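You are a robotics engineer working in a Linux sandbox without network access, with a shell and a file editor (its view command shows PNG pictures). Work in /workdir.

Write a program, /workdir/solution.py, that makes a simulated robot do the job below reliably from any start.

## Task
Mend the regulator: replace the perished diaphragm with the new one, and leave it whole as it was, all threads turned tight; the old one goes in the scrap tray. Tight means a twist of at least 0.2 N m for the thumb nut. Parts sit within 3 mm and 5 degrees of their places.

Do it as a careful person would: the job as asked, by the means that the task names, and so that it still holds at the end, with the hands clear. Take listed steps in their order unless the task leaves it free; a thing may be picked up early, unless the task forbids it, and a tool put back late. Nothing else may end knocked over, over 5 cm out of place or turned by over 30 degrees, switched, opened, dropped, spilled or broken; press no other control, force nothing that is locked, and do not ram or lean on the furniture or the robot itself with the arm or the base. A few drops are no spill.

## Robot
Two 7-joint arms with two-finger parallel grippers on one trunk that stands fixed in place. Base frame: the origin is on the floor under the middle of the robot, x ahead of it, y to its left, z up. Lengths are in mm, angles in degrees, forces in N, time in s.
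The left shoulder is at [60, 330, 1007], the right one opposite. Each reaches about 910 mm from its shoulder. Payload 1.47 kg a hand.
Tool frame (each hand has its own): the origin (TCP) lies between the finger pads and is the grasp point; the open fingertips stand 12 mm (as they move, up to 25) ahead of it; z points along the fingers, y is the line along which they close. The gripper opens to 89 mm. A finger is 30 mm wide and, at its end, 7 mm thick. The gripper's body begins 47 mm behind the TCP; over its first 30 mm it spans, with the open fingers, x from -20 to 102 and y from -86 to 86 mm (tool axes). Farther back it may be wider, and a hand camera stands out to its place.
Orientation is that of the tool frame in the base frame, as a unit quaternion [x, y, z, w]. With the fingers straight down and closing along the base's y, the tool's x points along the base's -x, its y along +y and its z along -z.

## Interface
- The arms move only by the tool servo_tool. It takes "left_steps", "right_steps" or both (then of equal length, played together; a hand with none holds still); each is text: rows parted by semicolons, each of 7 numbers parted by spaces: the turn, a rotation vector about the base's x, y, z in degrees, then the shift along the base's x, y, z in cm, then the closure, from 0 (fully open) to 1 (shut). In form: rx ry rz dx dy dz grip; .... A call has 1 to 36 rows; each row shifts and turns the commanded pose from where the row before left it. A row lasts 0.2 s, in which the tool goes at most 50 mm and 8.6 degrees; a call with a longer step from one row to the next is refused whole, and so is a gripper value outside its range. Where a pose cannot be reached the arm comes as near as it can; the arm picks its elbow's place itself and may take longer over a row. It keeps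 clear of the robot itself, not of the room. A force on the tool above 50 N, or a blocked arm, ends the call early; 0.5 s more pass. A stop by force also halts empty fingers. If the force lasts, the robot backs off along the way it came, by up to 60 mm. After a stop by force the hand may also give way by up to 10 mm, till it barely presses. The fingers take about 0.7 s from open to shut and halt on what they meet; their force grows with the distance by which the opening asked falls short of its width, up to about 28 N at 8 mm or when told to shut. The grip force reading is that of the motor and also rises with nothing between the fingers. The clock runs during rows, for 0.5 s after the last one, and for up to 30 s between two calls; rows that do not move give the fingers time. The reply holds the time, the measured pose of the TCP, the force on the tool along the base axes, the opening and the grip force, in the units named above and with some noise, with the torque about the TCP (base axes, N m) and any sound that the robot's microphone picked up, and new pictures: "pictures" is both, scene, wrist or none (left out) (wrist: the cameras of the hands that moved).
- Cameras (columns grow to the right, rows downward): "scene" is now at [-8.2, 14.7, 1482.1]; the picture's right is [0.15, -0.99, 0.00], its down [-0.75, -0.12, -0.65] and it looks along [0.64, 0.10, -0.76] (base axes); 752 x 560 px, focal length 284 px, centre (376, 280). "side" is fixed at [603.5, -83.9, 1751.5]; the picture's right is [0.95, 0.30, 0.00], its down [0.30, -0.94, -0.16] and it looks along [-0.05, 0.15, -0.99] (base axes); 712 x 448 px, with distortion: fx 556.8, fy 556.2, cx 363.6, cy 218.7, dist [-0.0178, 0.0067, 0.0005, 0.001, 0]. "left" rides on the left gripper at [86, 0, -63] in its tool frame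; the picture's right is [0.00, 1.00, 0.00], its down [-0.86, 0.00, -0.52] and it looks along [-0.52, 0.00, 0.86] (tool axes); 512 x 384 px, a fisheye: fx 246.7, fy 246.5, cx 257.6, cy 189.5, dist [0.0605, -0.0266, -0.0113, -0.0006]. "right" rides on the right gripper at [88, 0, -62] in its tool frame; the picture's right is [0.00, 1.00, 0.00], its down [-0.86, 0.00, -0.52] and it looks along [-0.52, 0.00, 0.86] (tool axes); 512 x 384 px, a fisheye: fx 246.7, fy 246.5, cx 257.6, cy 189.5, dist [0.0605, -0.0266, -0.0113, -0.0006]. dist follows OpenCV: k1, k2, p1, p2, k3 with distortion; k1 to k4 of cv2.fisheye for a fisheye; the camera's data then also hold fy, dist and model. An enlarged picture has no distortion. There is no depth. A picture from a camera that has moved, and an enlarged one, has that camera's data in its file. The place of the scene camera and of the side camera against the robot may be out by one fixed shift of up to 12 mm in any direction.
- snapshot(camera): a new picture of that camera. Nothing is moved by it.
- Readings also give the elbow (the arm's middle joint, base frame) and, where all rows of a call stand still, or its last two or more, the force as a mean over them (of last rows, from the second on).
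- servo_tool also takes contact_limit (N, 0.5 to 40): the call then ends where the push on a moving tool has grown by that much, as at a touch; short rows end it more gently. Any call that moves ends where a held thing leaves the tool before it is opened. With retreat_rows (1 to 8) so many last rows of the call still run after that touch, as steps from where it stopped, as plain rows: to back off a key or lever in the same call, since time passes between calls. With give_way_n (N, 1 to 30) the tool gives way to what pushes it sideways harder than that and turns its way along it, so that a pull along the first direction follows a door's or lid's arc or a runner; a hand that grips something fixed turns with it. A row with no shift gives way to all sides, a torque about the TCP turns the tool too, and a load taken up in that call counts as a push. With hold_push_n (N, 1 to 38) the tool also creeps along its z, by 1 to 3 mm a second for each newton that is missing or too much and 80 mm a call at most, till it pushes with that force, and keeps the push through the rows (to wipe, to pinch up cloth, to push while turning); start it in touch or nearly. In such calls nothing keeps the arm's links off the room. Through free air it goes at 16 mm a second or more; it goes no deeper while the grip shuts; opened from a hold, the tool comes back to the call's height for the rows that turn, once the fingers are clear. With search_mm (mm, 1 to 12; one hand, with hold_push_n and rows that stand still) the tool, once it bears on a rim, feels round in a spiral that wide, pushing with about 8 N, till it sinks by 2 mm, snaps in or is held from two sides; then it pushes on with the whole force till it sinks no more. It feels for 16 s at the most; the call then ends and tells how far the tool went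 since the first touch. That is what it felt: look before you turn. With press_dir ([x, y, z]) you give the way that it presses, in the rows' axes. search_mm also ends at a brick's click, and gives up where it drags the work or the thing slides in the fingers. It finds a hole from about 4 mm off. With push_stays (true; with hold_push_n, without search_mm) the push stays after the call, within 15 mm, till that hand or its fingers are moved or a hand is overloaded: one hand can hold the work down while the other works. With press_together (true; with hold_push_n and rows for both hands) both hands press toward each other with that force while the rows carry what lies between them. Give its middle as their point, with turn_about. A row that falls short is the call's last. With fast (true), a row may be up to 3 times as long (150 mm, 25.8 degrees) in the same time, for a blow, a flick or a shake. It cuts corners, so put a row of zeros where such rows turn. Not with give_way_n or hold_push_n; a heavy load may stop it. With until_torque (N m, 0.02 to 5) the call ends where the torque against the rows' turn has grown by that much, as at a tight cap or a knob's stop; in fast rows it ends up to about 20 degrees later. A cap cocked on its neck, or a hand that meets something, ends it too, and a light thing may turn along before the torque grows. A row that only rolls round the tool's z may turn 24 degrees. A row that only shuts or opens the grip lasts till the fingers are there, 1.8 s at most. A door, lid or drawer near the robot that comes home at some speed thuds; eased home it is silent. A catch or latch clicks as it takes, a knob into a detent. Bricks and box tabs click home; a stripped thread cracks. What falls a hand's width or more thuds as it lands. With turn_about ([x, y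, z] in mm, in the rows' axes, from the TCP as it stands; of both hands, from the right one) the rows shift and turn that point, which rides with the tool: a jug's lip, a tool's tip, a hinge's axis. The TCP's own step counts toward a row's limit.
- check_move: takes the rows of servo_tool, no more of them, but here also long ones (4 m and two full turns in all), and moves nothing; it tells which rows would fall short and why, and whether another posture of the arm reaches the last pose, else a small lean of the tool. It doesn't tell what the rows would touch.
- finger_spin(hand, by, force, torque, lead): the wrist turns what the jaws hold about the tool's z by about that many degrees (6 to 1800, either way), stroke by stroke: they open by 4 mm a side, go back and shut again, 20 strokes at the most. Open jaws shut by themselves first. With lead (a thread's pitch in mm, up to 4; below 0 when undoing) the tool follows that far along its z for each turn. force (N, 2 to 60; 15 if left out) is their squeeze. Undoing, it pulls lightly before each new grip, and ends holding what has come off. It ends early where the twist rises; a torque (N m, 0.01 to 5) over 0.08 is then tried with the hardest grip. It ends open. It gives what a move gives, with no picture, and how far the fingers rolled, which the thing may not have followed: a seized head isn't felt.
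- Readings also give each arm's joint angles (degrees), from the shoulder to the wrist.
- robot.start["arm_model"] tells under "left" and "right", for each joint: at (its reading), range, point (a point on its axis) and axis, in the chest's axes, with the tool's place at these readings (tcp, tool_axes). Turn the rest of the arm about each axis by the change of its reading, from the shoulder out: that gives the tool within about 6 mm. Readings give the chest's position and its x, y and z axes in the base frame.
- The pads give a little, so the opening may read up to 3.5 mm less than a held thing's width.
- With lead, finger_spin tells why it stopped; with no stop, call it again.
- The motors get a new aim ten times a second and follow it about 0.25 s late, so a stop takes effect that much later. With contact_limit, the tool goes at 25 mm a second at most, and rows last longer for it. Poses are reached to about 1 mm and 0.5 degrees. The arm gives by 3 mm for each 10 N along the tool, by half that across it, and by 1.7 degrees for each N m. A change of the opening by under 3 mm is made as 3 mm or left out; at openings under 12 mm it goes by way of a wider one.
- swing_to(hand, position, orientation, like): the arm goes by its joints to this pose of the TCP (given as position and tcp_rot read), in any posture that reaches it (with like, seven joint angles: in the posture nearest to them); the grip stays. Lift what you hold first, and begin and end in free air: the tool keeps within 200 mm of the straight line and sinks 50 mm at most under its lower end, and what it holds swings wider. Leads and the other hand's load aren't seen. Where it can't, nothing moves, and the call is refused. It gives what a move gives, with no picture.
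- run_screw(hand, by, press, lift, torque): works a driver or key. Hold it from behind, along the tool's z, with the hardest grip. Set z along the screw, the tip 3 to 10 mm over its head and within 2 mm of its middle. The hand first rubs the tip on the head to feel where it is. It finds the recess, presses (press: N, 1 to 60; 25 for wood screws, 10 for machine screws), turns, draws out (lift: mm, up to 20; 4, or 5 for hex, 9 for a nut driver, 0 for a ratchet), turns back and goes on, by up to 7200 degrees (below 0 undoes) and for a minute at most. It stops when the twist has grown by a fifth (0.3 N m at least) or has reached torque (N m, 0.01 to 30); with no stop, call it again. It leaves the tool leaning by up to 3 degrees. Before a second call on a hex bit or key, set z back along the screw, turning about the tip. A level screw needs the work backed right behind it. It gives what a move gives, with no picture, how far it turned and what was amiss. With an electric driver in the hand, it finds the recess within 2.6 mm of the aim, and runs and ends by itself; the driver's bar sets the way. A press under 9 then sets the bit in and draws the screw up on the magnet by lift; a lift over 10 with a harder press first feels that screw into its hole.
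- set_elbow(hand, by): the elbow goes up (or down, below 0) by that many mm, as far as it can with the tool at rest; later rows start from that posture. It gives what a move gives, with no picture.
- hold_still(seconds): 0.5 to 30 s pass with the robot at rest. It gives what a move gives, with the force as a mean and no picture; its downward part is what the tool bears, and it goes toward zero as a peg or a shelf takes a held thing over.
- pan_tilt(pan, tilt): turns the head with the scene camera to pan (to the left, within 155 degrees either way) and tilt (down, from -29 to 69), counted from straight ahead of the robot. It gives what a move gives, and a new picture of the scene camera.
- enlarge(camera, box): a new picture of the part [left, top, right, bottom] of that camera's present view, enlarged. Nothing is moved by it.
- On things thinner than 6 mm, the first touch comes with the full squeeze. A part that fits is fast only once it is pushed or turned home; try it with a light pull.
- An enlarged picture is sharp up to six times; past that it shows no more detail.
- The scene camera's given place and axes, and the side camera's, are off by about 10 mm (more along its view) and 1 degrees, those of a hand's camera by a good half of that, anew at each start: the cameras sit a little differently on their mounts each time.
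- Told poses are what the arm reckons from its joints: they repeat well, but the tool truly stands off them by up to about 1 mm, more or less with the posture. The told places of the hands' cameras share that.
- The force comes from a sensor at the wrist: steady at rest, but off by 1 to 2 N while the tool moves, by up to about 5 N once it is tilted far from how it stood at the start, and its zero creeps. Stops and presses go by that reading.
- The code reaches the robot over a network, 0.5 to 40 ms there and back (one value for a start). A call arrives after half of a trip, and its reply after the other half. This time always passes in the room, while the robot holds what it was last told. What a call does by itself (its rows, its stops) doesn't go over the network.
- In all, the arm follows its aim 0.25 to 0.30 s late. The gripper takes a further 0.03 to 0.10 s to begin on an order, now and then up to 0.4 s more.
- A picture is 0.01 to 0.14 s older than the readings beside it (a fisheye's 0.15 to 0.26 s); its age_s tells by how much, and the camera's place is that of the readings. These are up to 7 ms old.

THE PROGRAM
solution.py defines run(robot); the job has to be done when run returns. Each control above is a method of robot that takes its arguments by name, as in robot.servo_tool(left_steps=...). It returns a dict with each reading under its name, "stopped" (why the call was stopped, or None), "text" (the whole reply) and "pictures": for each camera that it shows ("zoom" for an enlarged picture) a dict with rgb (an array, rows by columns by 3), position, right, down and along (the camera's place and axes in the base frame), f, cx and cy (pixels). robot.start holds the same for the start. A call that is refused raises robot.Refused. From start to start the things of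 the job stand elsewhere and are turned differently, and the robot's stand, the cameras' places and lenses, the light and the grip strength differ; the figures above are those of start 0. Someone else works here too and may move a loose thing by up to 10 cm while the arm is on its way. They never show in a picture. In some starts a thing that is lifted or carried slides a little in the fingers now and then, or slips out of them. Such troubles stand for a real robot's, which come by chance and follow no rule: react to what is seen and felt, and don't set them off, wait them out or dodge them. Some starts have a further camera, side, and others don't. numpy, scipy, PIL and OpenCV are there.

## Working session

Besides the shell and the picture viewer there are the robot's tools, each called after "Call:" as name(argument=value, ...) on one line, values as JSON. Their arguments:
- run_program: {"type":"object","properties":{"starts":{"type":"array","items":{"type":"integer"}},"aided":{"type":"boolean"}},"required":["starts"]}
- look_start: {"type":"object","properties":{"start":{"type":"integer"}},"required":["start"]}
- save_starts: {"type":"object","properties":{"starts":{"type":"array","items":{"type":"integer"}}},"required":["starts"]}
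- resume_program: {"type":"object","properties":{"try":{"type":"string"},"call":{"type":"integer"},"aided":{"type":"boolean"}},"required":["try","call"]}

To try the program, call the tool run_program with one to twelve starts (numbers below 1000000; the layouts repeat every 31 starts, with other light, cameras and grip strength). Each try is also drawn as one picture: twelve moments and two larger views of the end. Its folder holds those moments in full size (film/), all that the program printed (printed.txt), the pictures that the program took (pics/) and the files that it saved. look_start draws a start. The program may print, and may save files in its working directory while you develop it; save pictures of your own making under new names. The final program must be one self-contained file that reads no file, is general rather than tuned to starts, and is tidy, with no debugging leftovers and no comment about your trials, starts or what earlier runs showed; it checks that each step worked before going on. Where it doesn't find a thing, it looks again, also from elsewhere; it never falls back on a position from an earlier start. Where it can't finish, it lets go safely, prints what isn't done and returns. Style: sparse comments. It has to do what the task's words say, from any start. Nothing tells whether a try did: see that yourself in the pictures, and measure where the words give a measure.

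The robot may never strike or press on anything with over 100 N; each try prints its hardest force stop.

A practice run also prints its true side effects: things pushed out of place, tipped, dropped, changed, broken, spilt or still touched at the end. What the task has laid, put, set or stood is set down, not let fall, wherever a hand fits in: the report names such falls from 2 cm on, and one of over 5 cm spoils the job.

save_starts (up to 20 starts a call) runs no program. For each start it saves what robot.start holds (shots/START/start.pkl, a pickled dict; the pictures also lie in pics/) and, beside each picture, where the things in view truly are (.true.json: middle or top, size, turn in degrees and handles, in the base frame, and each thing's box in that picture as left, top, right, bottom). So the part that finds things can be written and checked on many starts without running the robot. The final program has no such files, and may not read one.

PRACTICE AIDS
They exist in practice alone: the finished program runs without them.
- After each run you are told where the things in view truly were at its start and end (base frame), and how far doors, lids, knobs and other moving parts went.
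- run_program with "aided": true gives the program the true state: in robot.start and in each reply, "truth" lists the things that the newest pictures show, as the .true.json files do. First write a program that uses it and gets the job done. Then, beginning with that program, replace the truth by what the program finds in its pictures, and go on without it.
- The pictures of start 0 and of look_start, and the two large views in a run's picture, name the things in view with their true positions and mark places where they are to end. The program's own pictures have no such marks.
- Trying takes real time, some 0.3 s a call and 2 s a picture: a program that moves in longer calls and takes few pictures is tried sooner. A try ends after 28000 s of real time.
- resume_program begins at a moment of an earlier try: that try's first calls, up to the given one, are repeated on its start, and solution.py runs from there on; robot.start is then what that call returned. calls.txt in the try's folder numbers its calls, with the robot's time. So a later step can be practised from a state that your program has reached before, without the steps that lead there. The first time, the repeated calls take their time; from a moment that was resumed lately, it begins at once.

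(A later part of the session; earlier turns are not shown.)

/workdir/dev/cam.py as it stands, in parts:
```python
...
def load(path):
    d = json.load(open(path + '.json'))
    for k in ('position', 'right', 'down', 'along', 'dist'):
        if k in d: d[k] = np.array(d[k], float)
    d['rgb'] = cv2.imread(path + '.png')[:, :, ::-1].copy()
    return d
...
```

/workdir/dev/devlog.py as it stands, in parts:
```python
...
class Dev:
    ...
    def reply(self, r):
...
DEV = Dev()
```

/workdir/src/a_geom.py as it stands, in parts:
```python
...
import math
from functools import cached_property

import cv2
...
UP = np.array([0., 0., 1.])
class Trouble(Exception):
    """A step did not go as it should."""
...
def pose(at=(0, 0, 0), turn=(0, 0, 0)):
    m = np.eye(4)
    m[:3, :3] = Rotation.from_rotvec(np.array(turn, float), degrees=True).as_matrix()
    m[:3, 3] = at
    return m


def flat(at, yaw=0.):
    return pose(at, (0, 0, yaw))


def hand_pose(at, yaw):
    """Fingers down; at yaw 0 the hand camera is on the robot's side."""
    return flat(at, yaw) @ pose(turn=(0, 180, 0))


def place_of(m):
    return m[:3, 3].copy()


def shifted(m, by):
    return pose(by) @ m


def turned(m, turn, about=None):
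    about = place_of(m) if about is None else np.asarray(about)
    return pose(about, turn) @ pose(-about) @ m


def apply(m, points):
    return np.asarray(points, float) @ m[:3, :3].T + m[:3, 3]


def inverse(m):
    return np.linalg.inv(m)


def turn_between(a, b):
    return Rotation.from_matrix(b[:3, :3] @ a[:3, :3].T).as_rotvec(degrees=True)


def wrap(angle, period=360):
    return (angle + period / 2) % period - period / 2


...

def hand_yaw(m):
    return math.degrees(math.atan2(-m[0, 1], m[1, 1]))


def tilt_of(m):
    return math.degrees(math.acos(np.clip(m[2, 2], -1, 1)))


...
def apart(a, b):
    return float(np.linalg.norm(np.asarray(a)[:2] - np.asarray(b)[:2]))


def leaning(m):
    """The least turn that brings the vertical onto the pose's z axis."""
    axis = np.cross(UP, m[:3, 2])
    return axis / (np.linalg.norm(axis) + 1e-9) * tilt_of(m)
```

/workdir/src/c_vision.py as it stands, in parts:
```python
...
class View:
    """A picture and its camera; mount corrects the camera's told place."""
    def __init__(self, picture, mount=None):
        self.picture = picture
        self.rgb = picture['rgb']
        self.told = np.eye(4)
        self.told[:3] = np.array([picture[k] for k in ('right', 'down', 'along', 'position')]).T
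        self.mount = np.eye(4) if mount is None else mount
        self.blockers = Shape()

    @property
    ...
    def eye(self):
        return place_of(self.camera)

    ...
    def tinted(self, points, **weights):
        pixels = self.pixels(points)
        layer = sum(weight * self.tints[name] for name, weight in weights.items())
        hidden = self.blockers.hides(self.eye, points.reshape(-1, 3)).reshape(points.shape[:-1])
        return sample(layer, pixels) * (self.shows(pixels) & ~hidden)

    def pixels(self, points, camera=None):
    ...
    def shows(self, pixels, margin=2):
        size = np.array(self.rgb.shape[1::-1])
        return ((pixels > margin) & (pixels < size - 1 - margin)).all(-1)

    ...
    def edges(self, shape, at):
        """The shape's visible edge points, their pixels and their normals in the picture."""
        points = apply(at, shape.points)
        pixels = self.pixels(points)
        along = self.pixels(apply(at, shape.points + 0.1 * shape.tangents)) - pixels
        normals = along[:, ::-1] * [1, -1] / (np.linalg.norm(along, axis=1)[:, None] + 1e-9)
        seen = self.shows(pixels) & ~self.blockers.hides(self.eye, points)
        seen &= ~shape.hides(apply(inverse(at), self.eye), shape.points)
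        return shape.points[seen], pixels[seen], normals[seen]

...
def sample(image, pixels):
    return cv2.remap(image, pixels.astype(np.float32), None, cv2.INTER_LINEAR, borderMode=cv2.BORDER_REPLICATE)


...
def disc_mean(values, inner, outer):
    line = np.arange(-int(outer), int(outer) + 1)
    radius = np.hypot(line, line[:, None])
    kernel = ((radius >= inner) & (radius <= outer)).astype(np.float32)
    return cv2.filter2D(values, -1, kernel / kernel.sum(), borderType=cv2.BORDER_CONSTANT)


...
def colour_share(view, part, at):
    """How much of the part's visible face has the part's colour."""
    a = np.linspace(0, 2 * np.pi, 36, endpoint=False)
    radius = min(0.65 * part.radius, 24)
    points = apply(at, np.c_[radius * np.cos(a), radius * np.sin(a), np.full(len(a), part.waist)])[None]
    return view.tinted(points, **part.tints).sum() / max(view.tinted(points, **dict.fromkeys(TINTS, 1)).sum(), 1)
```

View /workdir/v.png

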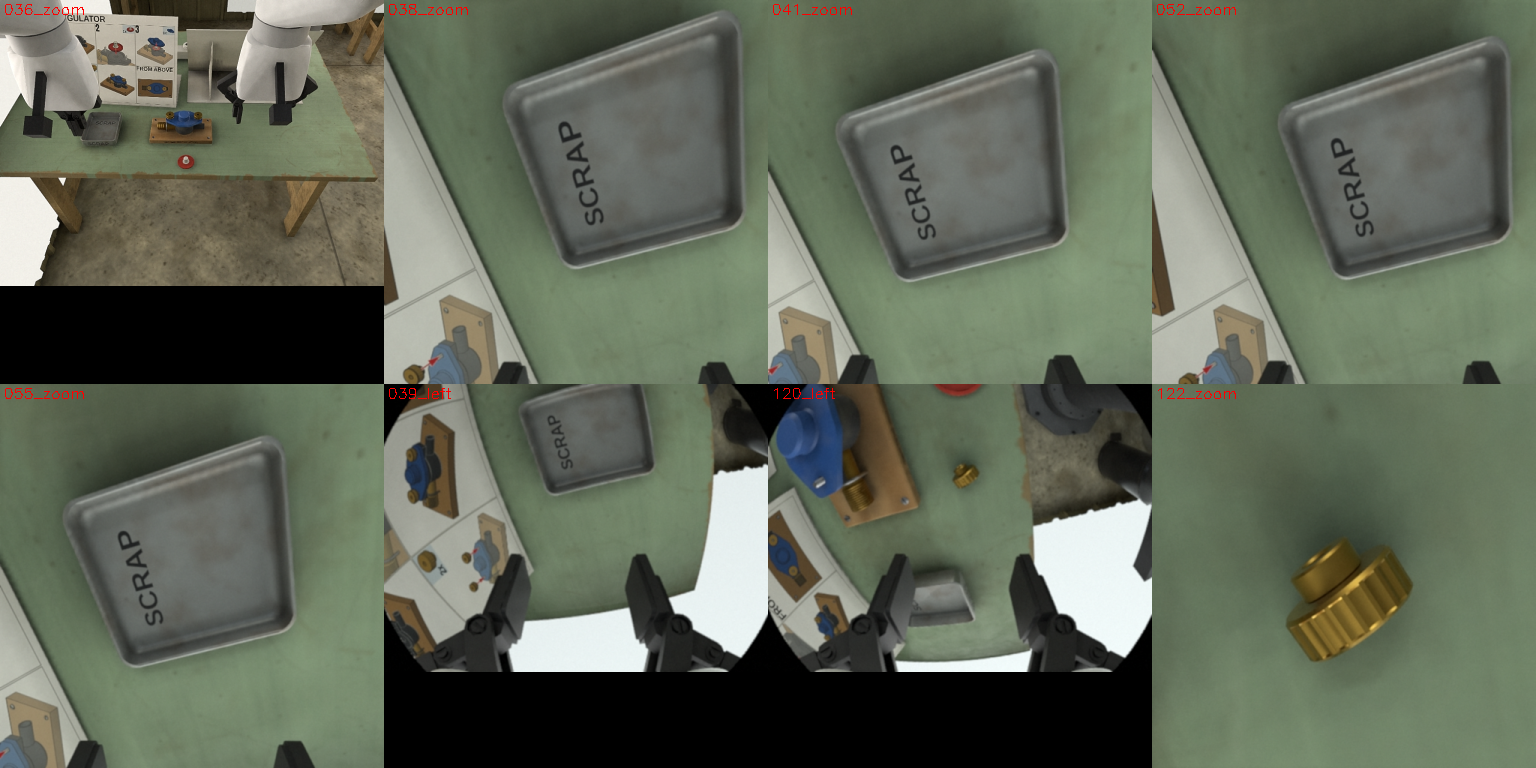

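```bash
cd /workdir && grep -B6 -A6 "slipped" runs/016_start6/log.txt | cut -c1-260 | head -40; grep -B4 -A4 -i "slip\|left the tool" runs/014_start6/log.txt | cut -c1-260 | head -30; grep -n "" runs/016_start6/calls.txt | sed -n 108,122p | cut -c1-420; python3 - <<'E'
import pickle
p=pickle.load(open('/workdir/runs/016_start6/pics.pkl','rb'))
k=sorted(p)[-8]; print(p[k]['truth'])
E
```

```text
  183 #85     stroke 21 1.5 [655.3  73.7 842.8] y135.7 t0.4 w25.9 f[2.7, -1.3, -7.7] tq[0.04, -0.14, -0.02]
  188 #86     stroke 22 2.0 [655.1  73.7 843.6] y135.5 t0.3 w24.8 f[1.5, -1.2, -7.1] tq[0.05, -0.05, 0.04]
  192 #87     stroke 23 1.7 [655.2  73.6 843.5] y135.6 t0.3 w25.9 f[2.6, -1.1, -7.2] tq[0.03, -0.16, -0.01]
  196 #88     stroke 24 5.1 [654.8  73.4 847.2] y135.4 t0.3 w24.8 f[-0.2, 0.0, -0.2] tq[0.0, -0.05, 0.01]
  197 #89 free after 25 [655.1  73.4 851.6] y135.4 t0.3 w24.8 f[-0.3, -0.2, -0.7] tq[0.03, -0.04, 0.01]
  201 #91     reply: heard: thud | stopped in row 8 (left hand): the held thing left the tool; the commanded pose is now the measured one
  201 #91 TROUBLE the thumb nut slipped out of the fingers
  205 #95   see thumb nut [551.5 102.1 808.7] y90.2 t0.0 0.36 0.28 | err [ -0.5 -16.9  64.7] true yaw 21.0 tilt 90
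  206 #98   see thumb nut [550.5 120.8 738.9] y-149.3 t0.0 0.44 0.73 | err [-1.5  1.8 -5.1] true yaw 21.0 tilt 90
  208 #100   see thumb nut [659.  107.4 740.5] y-170.7 t0.0 0.35 1.0 | err [107.  -11.6  -3.5] true yaw 21.0 tilt 90
  209 #102   see thumb nut [657.2  82.7 740.2] y76.6 t0.0 0.13 0.0 | err [105.2 -36.3  -3.8] true yaw 21.0 tilt 90
  217 #107   see thumb nut [575.5 129.3 740.2] y-164.5 t0.0 0.05 0.0 | err [23.5 10.3 -3.8] true yaw 21.0 tilt 90
  219 #110   see thumb nut [550.7 121.  739.4] y-159.5 t0.0 0.41 0.73 | err [-1.3  2.  -4.6] true yaw 21.0 tilt 90
   65   in hand thumb nut [ 0.04  0.55 29.62] tilt [-0.3  0.1] yaw -0.1 1.0
   65 home thumb nut [655.8  73.9 806.7] y89.4 t0.0
  122     reply: stopped in row 3 (left hand): the force on the tool changed by as much as was asked; the commanded pose now lies on the row's line, as far along as the tool got
  173 free after 25 [656.2  74.6 852.2] y134.4 t0.2 24.8
  176     reply: stopped in row 5 (left hand): the held thing left the tool; the commanded pose is now the measured one
  176 TROUBLE the thumb nut slipped out of the fingers
  178   see thumb nut [592.3 165.6 846.2] y53.2 t0.1 0.09 0.0
  180   see thumb nut [717.1 189.5 743.2] y-160.1 t0.0 0.81 1.0
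  188   see thumb nut [717.2 192.6 739.2] y-160.1 t0.0 1.0 1.0
  200     reply: stopped in row 11 (left hand): the force on the tool changed by as much as was asked; the commanded pose now lies on the row's line, as far along as the tool got
108:108 217.4 s snapshot
109:109 218.8 s servo_tool
110:110 218.8 s enlarge
111:111 220.5 s servo_tool
112:112 220.5 s enlarge
113:113 221.8 s servo_tool
114:114 221.8 s enlarge
115:115 225.2 s servo_tool
116:116 228.2 s servo_tool
117:117 228.2 s enlarge
118:118 228.3 s snapshot
119:119 229.8 s servo_tool
120:120 229.8 s enlarge
121:121 231.1 s servo_tool
122:122 231.1 s enlarge
[{'name': 'new diaphragm', 'centre': [532.0, 21.0, 751.0], 'size': [51.0, 51.0, 22.0], 'yaw': -68.0, 'tilt': 0, 'foot_top_z': [740.0, 762.0]}, {'name': 'regulator cover', 'centre': [655.0, 30.0, 814.0], 'size': [114.0, 64.0, 28.0], 'yaw': -90.0, 'tilt': 0, 'foot_top_z': [800.0, 828.0]}, {'name': 'thumb nut', 'centre': [552.0, 119.0, 752.0], 'size': [26.0, 25.0, 16.0], 'yaw': 21.0, 'tilt': 90, 'foot_top_z': [736.0, 769.0]}, {'name': 'thumb nut', 'centre': [655.0, -14.0, 816.0], 'size': [26.0, 25.0, 16.0], 'yaw': -90.0, 'tilt': 0, 'foot_top_z': [808.0, 824.0]}, {'name': 'scrap', 'top': [655.0, 300.0, 744.0], 'size': [104.0, 124.0], 'yaw': -90.0}, {'name': 'scrap tray', 'centre': [655.0, 300.0, 754.0], 'size': [110.0, 130.0, 28.0], 'yaw': -90.0, 'tilt': 0, 'foot_top_z': [740.0, 768.0]}, {'name': 'regulator leaflet', 'centre': [879.0, 267.0, 873.0], 'size': [420.0, 193.0, 265.0], 'yaw': -93.0, 'tilt': 0, 'foot_top_z': [740.0, 1005.0]}, {'name': 'milk bar leaflet', 'centre': [896.0, -185.0, 873.0], 'size': [420.0, 193.0, 265.0], 'yaw': 90.0, 'tilt': 0, 'foot_top_z': [740.0, 1005.0]}]
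```

```bash
cd /workdir && cp -r src src_v2 && python3 - <<'E'
import re
p='src/a_geom.py'; s=open(p).read()
s=s.replace("from functools import cached_property\n","from functools import cached_property, lru_cache\n")
s=s.replace('''def hand_pose(at, yaw):
    """Fingers down; at yaw 0 the hand camera is on the robot's side."""
    return flat(at, yaw) @ pose(turn=(0, 180, 0))
''','''def hand_pose(at, yaw, lean=0.):
    """Fingers down; at yaw 0 the hand camera is on the robot's side, and a lean raises it."""
    return flat(at, yaw) @ pose(turn=(0, 180 + lean, 0))
''')
s=s.replace('''def hand_yaw(m):
    return math.degrees(math.atan2(-m[0, 1], m[1, 1]))
''','''def hand_yaw(m):
    return np.degrees(np.arctan2(-m[..., 0, 1], m[..., 1, 1]))
''')
s=s.replace('''def apply(m, points):''','''def backed_off(tool, by):
    return tool @ pose((0, 0, -by))


def apply(m, points):''')
s=s[:s.index("def leaning(m):")]
s+='''def circle(count):
    angles = np.linspace(0, 2 * np.pi, count, endpoint=False)
    return np.c_[np.cos(angles), np.sin(angles)]
'''
open(p,'w').write(s)
E
cat > src/b_shapes.py <<'E'


class Shape:
    """Convex prisms, their corners, and the rims that show as edges."""

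    def __init__(self):
        self.points, self.tangents, self.corners = np.zeros((3, 0, 3))
        self.solids = []

    def _rims(self, points, tangents, heights):
        for z in heights:
            self.points = np.vstack([self.points, np.c_[points, np.full(len(points), z)]])
            self.tangents = np.vstack([self.tangents, np.c_[tangents, np.zeros(len(points))]])

    def ring(self, radius, *heights, x=0.):
        out = circle(int(24 + 2 * radius))
        self._rims(out * radius + [x, 0], out[:, ::-1] * [-1, 1], heights)
        return self

    def outline(self, corners, *heights, skip=4.):
        corners = np.array(corners, float)
        for a, b in zip(corners, np.roll(corners, -1, 0)):
            length = np.linalg.norm(b - a)
            steps = np.linspace(skip, length - skip, int(length / 2.5))[:, None]
            along = (b - a) / length
            self._rims(a + steps * along, np.tile(along, (len(steps), 1)), heights)
        return self

    def prism(self, corners, low, high):
        corners = np.array(corners, float)
        normals = (np.roll(corners, -1, 0) - corners)[:, ::-1] * [1, -1]
        normals /= np.linalg.norm(normals, axis=1)[:, None]
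        sides = np.c_[normals, np.zeros(len(normals)), (normals * corners).sum(1)]
        self.solids.append(np.vstack([sides, [0, 0, 1, high], [0, 0, -1, -low]]))
        self.corners = np.vstack([self.corners, *(np.c_[corners, np.full(len(corners), z)] for z in (low, high))])
        return self

    def cylinder(self, radius, low, high, x=0.):
        return self.prism(circle(24) * radius * 1.008 + [x, 0], low, high)

    def add(self, other, at=np.eye(4)):
        self.points = np.vstack([self.points, apply(at, other.points)])
        self.corners = np.vstack([self.corners, apply(at, other.corners)])
        self.tangents = np.vstack([self.tangents, other.tangents @ at[:3, :3].T])
        for planes in other.solids:
            normals = planes[:, :3] @ at[:3, :3].T
            self.solids.append(np.c_[normals, planes[:, 3] + normals @ at[:3, 3]])
        return self

    def narrowed(self, factor):
        shape, scale = Shape(), np.array([1, factor, 1])
        shape.points, shape.tangents = self.points * scale, self.tangents * scale
        shape.solids = [planes / [*scale, 1] for planes in self.solids]
        return shape

    def lowest(self, at):
        return apply(at, self.corners)[:, 2].min()

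    def hides(self, eye, points):
        hidden = np.zeros(len(points), bool)
        for planes in self.solids:
            inside = planes[:, 3] - 0.25 - points @ planes[:, :3].T
            rate = (eye - points) @ planes[:, :3].T + 1e-9
            t = inside / rate
            enter = np.where(rate < 0, t, 0).max(1)
            leave = np.where(rate > 0, t, 1).min(1)
            hidden |= enter < leave
        return hidden

    def gap(self, points):
        """How far the points stay from the solids; heights are well known, so a gap on top counts fourfold."""
        return min(((points @ planes[:, :3].T - planes[:, 3]) * (1 + 3 * np.maximum(planes[:, 2], 0) ** 2))
                   .max(1).min() for planes in self.solids)


def box(x0, x1, y0, y1):
    return [(x1, y0), (x1, y1), (x0, y1), (x0, y0)]


# The parts, each with its foot at z = 0.
FLANGE = 8.
TRAY_FLOOR = 4.
STUD_X = 44.
OCTAGON = [(57, -11.3), (57, 11.3), (16.2, 32), (-16.2, 32), (-57, 11.3), (-57, -11.3), (-16.2, -32), (16.2, -32)]
NUT = Shape().ring(12.25, 16).ring(3.25, 16).cylinder(13, 6, 16).cylinder(8, 0, 6)
NUT_BELOW = Shape().ring(12.6, 6.3).ring(7.6, 0).ring(3.25, 0).ring(8, 5.9)
COVER = (Shape().outline(OCTAGON, 0, FLANGE).prism(OCTAGON, 0, FLANGE)
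         .ring(3.5, FLANGE, x=STUD_X).ring(3.5, FLANGE, x=-STUD_X)
         .ring(17, 24).cylinder(17, FLANGE, 24).ring(14, 28).cylinder(14, 24, 28))
COVER_BELOW = Shape().ring(3.5, 0, x=STUD_X).ring(3.5, 0, x=-STUD_X)
DIAPHRAGM = (Shape().ring(25.5, 1, 4.4).ring(21.9, 4.9).cylinder(25.5, 1, 2.5)
             .ring(10.1, 5.7).cylinder(10, 0, 5.7).ring(5.5, 22).cylinder(6, 0, 21))
TRAY = (Shape().outline(box(-65, 65, -55, 55), 28, skip=12).outline(box(-62, 62, -52, 52), 28, skip=12)
        .prism(box(-65, -59, -55, 55), 0, 28).prism(box(59, 65, -55, 55), 0, 28)
        .prism(box(-65, 65, -55, -49), 0, 28).prism(box(-65, 65, 49, 55), 0, 28)
        .prism(box(-65, 65, -55, 55), 0, TRAY_FLOOR))

# The regulator and what is round it, from the middle of the seat: the face on which the cover rests.
SEAT_HEIGHT = 60.
RECESS_DEPTH = 5.
STUD_TOP = 17.8
PITCH = 1.
WHOLE = Shape().add(COVER).add(NUT, pose((STUD_X, 0, FLANGE))).add(NUT, pose((-STUD_X, 0, FLANGE)))
PIPES = Shape().prism(box(50, 90, -15, 15), -36, -8).prism(box(-90, -50, -15, 15), -36, -8)
BODY = (Shape().prism(box(-100, 100, -45, 45), -SEAT_HEIGHT, -40).prism(OCTAGON, -40, 0).add(PIPES)
        .cylinder(4, 0, STUD_TOP, x=STUD_X).cylinder(4, 0, STUD_TOP, x=-STUD_X))
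CARDS = Shape().add(Shape().prism(box(0, 200, -900, 900), -100, 400), pose((0, 0, -SEAT_HEIGHT), (0, 18, 0)))
CARDS_BEHIND = 112.
WORK_AREA = np.array([(-190, -700), (150, 410)])

FULL_WIDTH = 89.


def tip_ahead(width):
    return float(np.interp(width, [0, 12, 26, 40, 60, FULL_WIDTH], [24.2, 25, 24.9, 24, 20.9, 12]))


def finger_boxes(width):
    """The fingers as boxes (x0, x1, y0, y1, z0, z1) in the tool frame."""
    tip, half, boxes = tip_ahead(width), width / 2, []
    for thick, z0, z1 in ((8, tip - 14, tip), (15, tip - 34, tip - 14), (32, tip - 48, tip - 34), (52, -65, tip - 48)):
        boxes += [(-15.5, 15.5, half - 0.7, half + thick, z0, z1), (-15.5, 15.5, -half - thick, 0.7 - half, z0, z1)]
    return boxes


def fingers(width):
    shape = Shape()
    for x0, x1, y0, y1, z0, z1 in finger_boxes(width):
        shape.prism(box(x0 - 0.5, x1 + 0.5, y0, y1), z0, z1 + 1)
    return shape


@lru_cache
def hand_points(width):
    """Points on the fingers, the palm, the wrist and the camera, closer together toward the tips."""
    rest = [(-25, 30, -55, 55, -100, -42), (-45, 45, -60, 60, -300, -100), (60, 104, -18, 18, -120, -47)]
    points = []
    for bounds in np.reshape(finger_boxes(width) + rest, (-1, 3, 2)):
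        spacing = 4 + 0.12 * (tip_ahead(width) - bounds[2, 1])
        lines = [np.linspace(low, high, 2 + int((high - low) / spacing)) for low, high in bounds]
        cells = np.stack(np.meshgrid(*lines), -1).reshape(-1, 3)
        points.append(cells[((cells == bounds[:, 0]) | (cells == bounds[:, 1])).any(1)])
    return np.vstack(points)
E
python3 - <<'E'
p='/workdir/src/c_vision.py'; s=open(p).read()
s=s.replace('''        self.blockers = Shape()
''','''        self.fingers, self.lookalikes = Shape(), Shape()
''')
s=s.replace('''        hidden = self.blockers.hides(self.eye, points.reshape(-1, 3)).reshape(points.shape[:-1])
        return sample(layer, pixels) * (self.shows(pixels) & ~hidden)
''','''        beyond = self.eye + 1.2 * (points.reshape(-1, 3) - self.eye)
        hidden = self.fingers.hides(self.eye, beyond) | self.lookalikes.hides(self.eye, beyond)
        return sample(layer, pixels) * (self.shows(pixels) & ~hidden.reshape(points.shape[:-1]))
''')
s=s.replace("~self.blockers.hides(self.eye, points)","~self.fingers.hides(self.eye, points)")
s=s.replace('''    a = np.linspace(0, 2 * np.pi, 36, endpoint=False)
    radius = min(0.65 * part.radius, 24)
    points = apply(at, np.c_[radius * np.cos(a), radius * np.sin(a), np.full(len(a), part.waist)])[None]
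''','''    points = apply(at, np.c_[circle(36) * min(0.65 * part.radius, 24), np.full(36, part.waist)])[None]
''')
s+='''

def patch_bounds(view, part, centre):
    """Normals of planes through the eye that touch the patch of the part's colour near centre."""
    across, down = np.linalg.svd([centre - view.eye])[2][1:]
    line = np.arange(-2 * part.radius - 35, 2 * part.radius + 35, part.radius / 25)
    points = centre + line[:, None, None] * down + line[None, :, None] * across
    own = (disc_mean(view.tinted(points, **part.tints), 0, 2) > 0.4).astype(np.uint8)
    joined = cv2.connectedComponents(cv2.dilate(own, np.ones((5, 5), np.uint8)))[1] * own
    near = np.exp(-(np.linalg.norm(points - centre, axis=2) / (part.radius + 30)) ** 2)
    rays = points[(joined == np.bincount(joined.ravel(), (own * near).ravel()).argmax()) & (own > 0)] - view.eye
    if len(rays) < 150:
        return None
    ahead = (centre - view.eye) / np.linalg.norm(centre - view.eye)
    outward = circle(24) @ [across, down]
    normals = outward - ((rays @ outward.T).max(0) / (rays[0] @ ahead))[:, None] * ahead
    return normals / np.linalg.norm(normals, axis=1)[:, None]


def outline_poses(views, part, centre):
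    """The poses, however the part may lie, that best fill its patches of colour in the views."""
    bounds = [patch_bounds(view, part, centre) for view in views]
    if any(normals is None for normals in bounds):
        return []
    normals = np.vstack(bounds)
    offsets = np.concatenate([planes @ view.eye for planes, view in zip(bounds, views)])
    spins = (0,) if part.is_round else range(0, 180, 12)
    poses = np.array([flat((0, 0, 0), azimuth) @ pose(turn=(0, tilt, 0)) @ flat((0, 0, 0), spin)
                      for tilt in range(0, 181, 15) for spin in spins
                      for azimuth in np.linspace(0, 360, 1 + int(24 * math.sin(math.radians(tilt))), endpoint=False)])
    slack = offsets - np.array([(normals @ m[:3, :3] @ part.coloured.T).max(1) for m in poses])
    poses[:, :3, 3] = np.linalg.lstsq(normals, slack.T, rcond=None)[0].T
    misfit = np.abs(poses[:, :3, 3] @ normals.T - slack).mean(1)
    best = []
    for m in poses[np.argsort(misfit)]:
        if len(best) < 6 and all(m[:3, 2] @ other[:3, 2] < 0.9 for other in best):
            best.append(m)
    return best
'''
open(p,'w').write(s)
E
cat > src/d_arm.py <<'E'


WRIST_BEHIND, WRIST_ASIDE, ARM_LENGTH = 247., 76., 648.
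HAND_YAWS = range(20, 281, 10)
WORK_POSTURE = (20, 25, 0, 100, 0, 75, -80)


class Arm:
    """Tracks one arm's commanded pose (aim) and measured pose (at)."""

    def __init__(self, robot, side):
        self.robot, self.side = robot, side
        self.sign = 1 if side == 'left' else -1
        self.shoulder = np.array([60., 330. * self.sign, 1007.])
        self.read(robot.start)
        self.aim = self.rest = self.at
        self.rest_posture = robot.start[f'{side}_joint angles']
        self.opening = self.width
        self.lens = robot.start['pictures'][side]
        self.camera_in_tool = inverse(self.at) @ View(self.lens).told
        self.mount = np.eye(4)
        self.seat = None
        self.held = self.in_hand = self.held_width = None

    def read(self, reply):
        self.at = np.eye(4)
        self.at[:3, :3] = Rotation.from_quat(reply[f'{self.side}_tcp_rot']).as_matrix()
        self.at[:3, 3] = reply[f'{self.side}_position']
        self.width = reply[f'{self.side}_width']
        self.force = np.array(reply[f'{self.side}_force'])
        self.stopped = reply['stopped'] or ''

    def take(self, reply):
        """Reads the reply to a move, and notices a lost load."""
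        self.read(reply)
        if self.stopped:
            self.aim = self.at
        if self.held and (self.width < self.held_width - 5 or 'left the tool' in self.stopped):
            part, self.held = self.held, None
            part.at, part.astray = self.at @ self.in_hand, True
            raise Trouble(f'the {part.name} slipped out of the fingers')

    def wrist_yaw(self, tools):
        return (self.sign * hand_yaw(tools) + 30) % 360 - 30

    def yaw_along(self, yaw):
        """Of the two hand yaws along that line, the one that suits the wrist."""
        return 110 * self.sign + wrap(yaw - 110 * self.sign, 180)

    def reaches(self, tools, spare=0.):
        along = tools[..., :3, 2]
        wrist = tools[..., :3, 3] - WRIST_BEHIND * along - self.shoulder
        ahead = (wrist * along).sum(-1)
        aside = np.sqrt((wrist ** 2).sum(-1) - ahead ** 2)
        return np.hypot(ahead, aside - WRIST_ASIDE) < ARM_LENGTH - spare

    def drawn_in(self, tool, spare=3.):
        """The nearest pose toward the shoulder that the arm reaches."""
        for share in np.linspace(0, 0.5, 200):
            nearer = shifted(tool, (self.shoulder - place_of(tool)) * [share, share, 0])
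            if self.reaches(nearer, spare):
                break
        return nearer

    def swing(self, goal, posture):
        self.aim = goal
        self.take(self.robot.swing_to(hand=self.side, position=place_of(goal).tolist(), like=list(posture),
                                      orientation=Rotation.from_matrix(goal[:3, :3]).as_quat().tolist()))
        if self.stopped:
            raise Trouble(f'the {self.side} arm was {self.stopped}')

    def follow(self, steps, **options):
        """Plays (pose, opening) steps, one to a row; tells whether all were played."""
        for first in range(0, len(steps), 36):
            rows = []
            for goal, opening in steps[first:first + 36]:
                rows.append([*turn_between(self.aim, goal), *(place_of(goal) - place_of(self.aim)) / 10,
                             np.clip(1 - opening / FULL_WIDTH, 0, 1)])
                self.aim, self.opening = goal, opening
            text = '; '.join(' '.join(f'{v:.4f}' for v in row) for row in rows)
            self.take(self.robot.servo_tool(**{f'{self.side}_steps': text}, **options))
            if 'hold_push_n' in options:
                self.aim = self.at
            if self.stopped:
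                return False
        return True

    def line(self, goals, step, turn=8., opening=None, start=None):
        steps = []
        start = self.aim if start is None else start
        opening = self.opening if opening is None else opening
        for goal in goals:
            shift, rotation = place_of(goal) - place_of(start), turn_between(start, goal)
            count = max(1, math.ceil(max(np.linalg.norm(shift) / step, np.linalg.norm(rotation) / turn)))
            steps += [(shifted(turned(start, rotation * k), shift * k), opening)
                      for k in np.arange(1, count + 1) / count]
            start = goal
        return steps

    def move(self, *goals, opening=None, step=None):
        """Moves through free air and comes to rest."""
        steps = self.line(goals, step or (25 if self.held else 45), opening=None if self.held else opening)
        if not self.follow(steps + steps[-1:] * 2):
            raise Trouble(f'the {self.side} arm was {self.stopped}')
        miss = place_of(self.at) - place_of(self.aim)
        if np.linalg.norm(miss) > 6:
            raise Trouble(f'the {self.side} arm fell short of its goal')
        # Part of each miss is a lasting offset of the command: allow for it from here on.
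        self.aim = shifted(turned(self.aim, 0.4 * turn_between(self.aim, self.at)), 0.4 * miss)

    def settle(self, goal):
        for _ in range(4):
            self.move(goal)
            if apart(place_of(self.at), place_of(goal)) < 0.3:
                break

    def raised(self, tool, height):
        return self.drawn_in(shifted(tool, UP * max(height - tool[2, 3], 0)))

    def travel(self, goal, height, opening=None):
        """Moves to the goal, keeping above that height on the way across."""
        leaning = min(tilt_of(self.aim), tilt_of(goal)) < 170
        start, end = (self.raised(tool, height + 45 * leaning) for tool in (self.aim, goal))
        if opening is not None and self.aim[2, 3] < height - 3:
            self.move(start)
        way = [start, end, goal]
        yaws = self.wrist_yaw(np.array([start, end]))
        if np.ptp(yaws) > (60 if leaning else 140):
            way.insert(1, self.drawn_in(hand_pose((place_of(start) + place_of(end)) / 2, self.sign * yaws.mean())))
        self.move(*way, opening=opening)

    def feel(self, goal, limit=3., step=2.):
        """Moves slowly toward the goal; tells whether it touched something on the way."""
        start = self.aim
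        steps = self.line([goal], step)
        if self.follow(steps + steps[-1:], contact_limit=limit):
            return False
        if 'line' in self.stopped:
            way = place_of(goal) - place_of(start)
            self.aim = shifted(goal, way * (place_of(self.at) - place_of(goal)).dot(way) / way.dot(way))
        return True

    def jaws(self, opening):
        self.held = None
        self.follow([(self.aim, opening)])

    def regrip(self, goal, opening):
        """The steps that open the fingers, go to the goal and shut them."""
        back = self.line([goal], 5, 22.6, opening)
        return [(self.aim, opening)] + back + back[-1:] + [(goal, 0.)]

    def stroke(self, start, end, opening, turn, **options):
        """Takes a new grip at start and turns to end; tells whether it got there."""
        ahead = self.line([end], 5, turn, 0., start)
        return self.follow(self.regrip(start, opening) + ahead + ahead[-1:], **options)

    def eased(self, tool):
        """The pose shifted a little the way that the hand is pushed sideways."""
        return shifted(tool, np.clip(0.08 * self.force, -0.6, 0.6) * [1, 1, 0])

    def look(self, point=None, size=None):
        """A picture from the hand: all that it sees, or a square of that size round the point."""
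        if point is None:
            picture = self.robot.snapshot(camera=self.side)['pictures'][self.side]
        else:
            camera = self.at @ self.camera_in_tool @ self.mount
            half = np.clip(0.5 * size * self.lens['f'] / np.linalg.norm(point - place_of(camera)), 45, 170)
            bounds = np.array(self.lens['rgb'].shape[1::-1])
            centre = np.clip(View(self.lens).pixels(point, camera), half, bounds - half)
            frame = [int(v) for v in (*(centre - half), *(centre + half))]
            picture = self.robot.enlarge(camera=self.side, box=frame)['pictures']['zoom']
        view = View(picture, self.mount)
        view.fingers.add(fingers(self.width), self.at)
        DEV.picture(self, view)  #D
        return view
E
```

```text
(no output)
```

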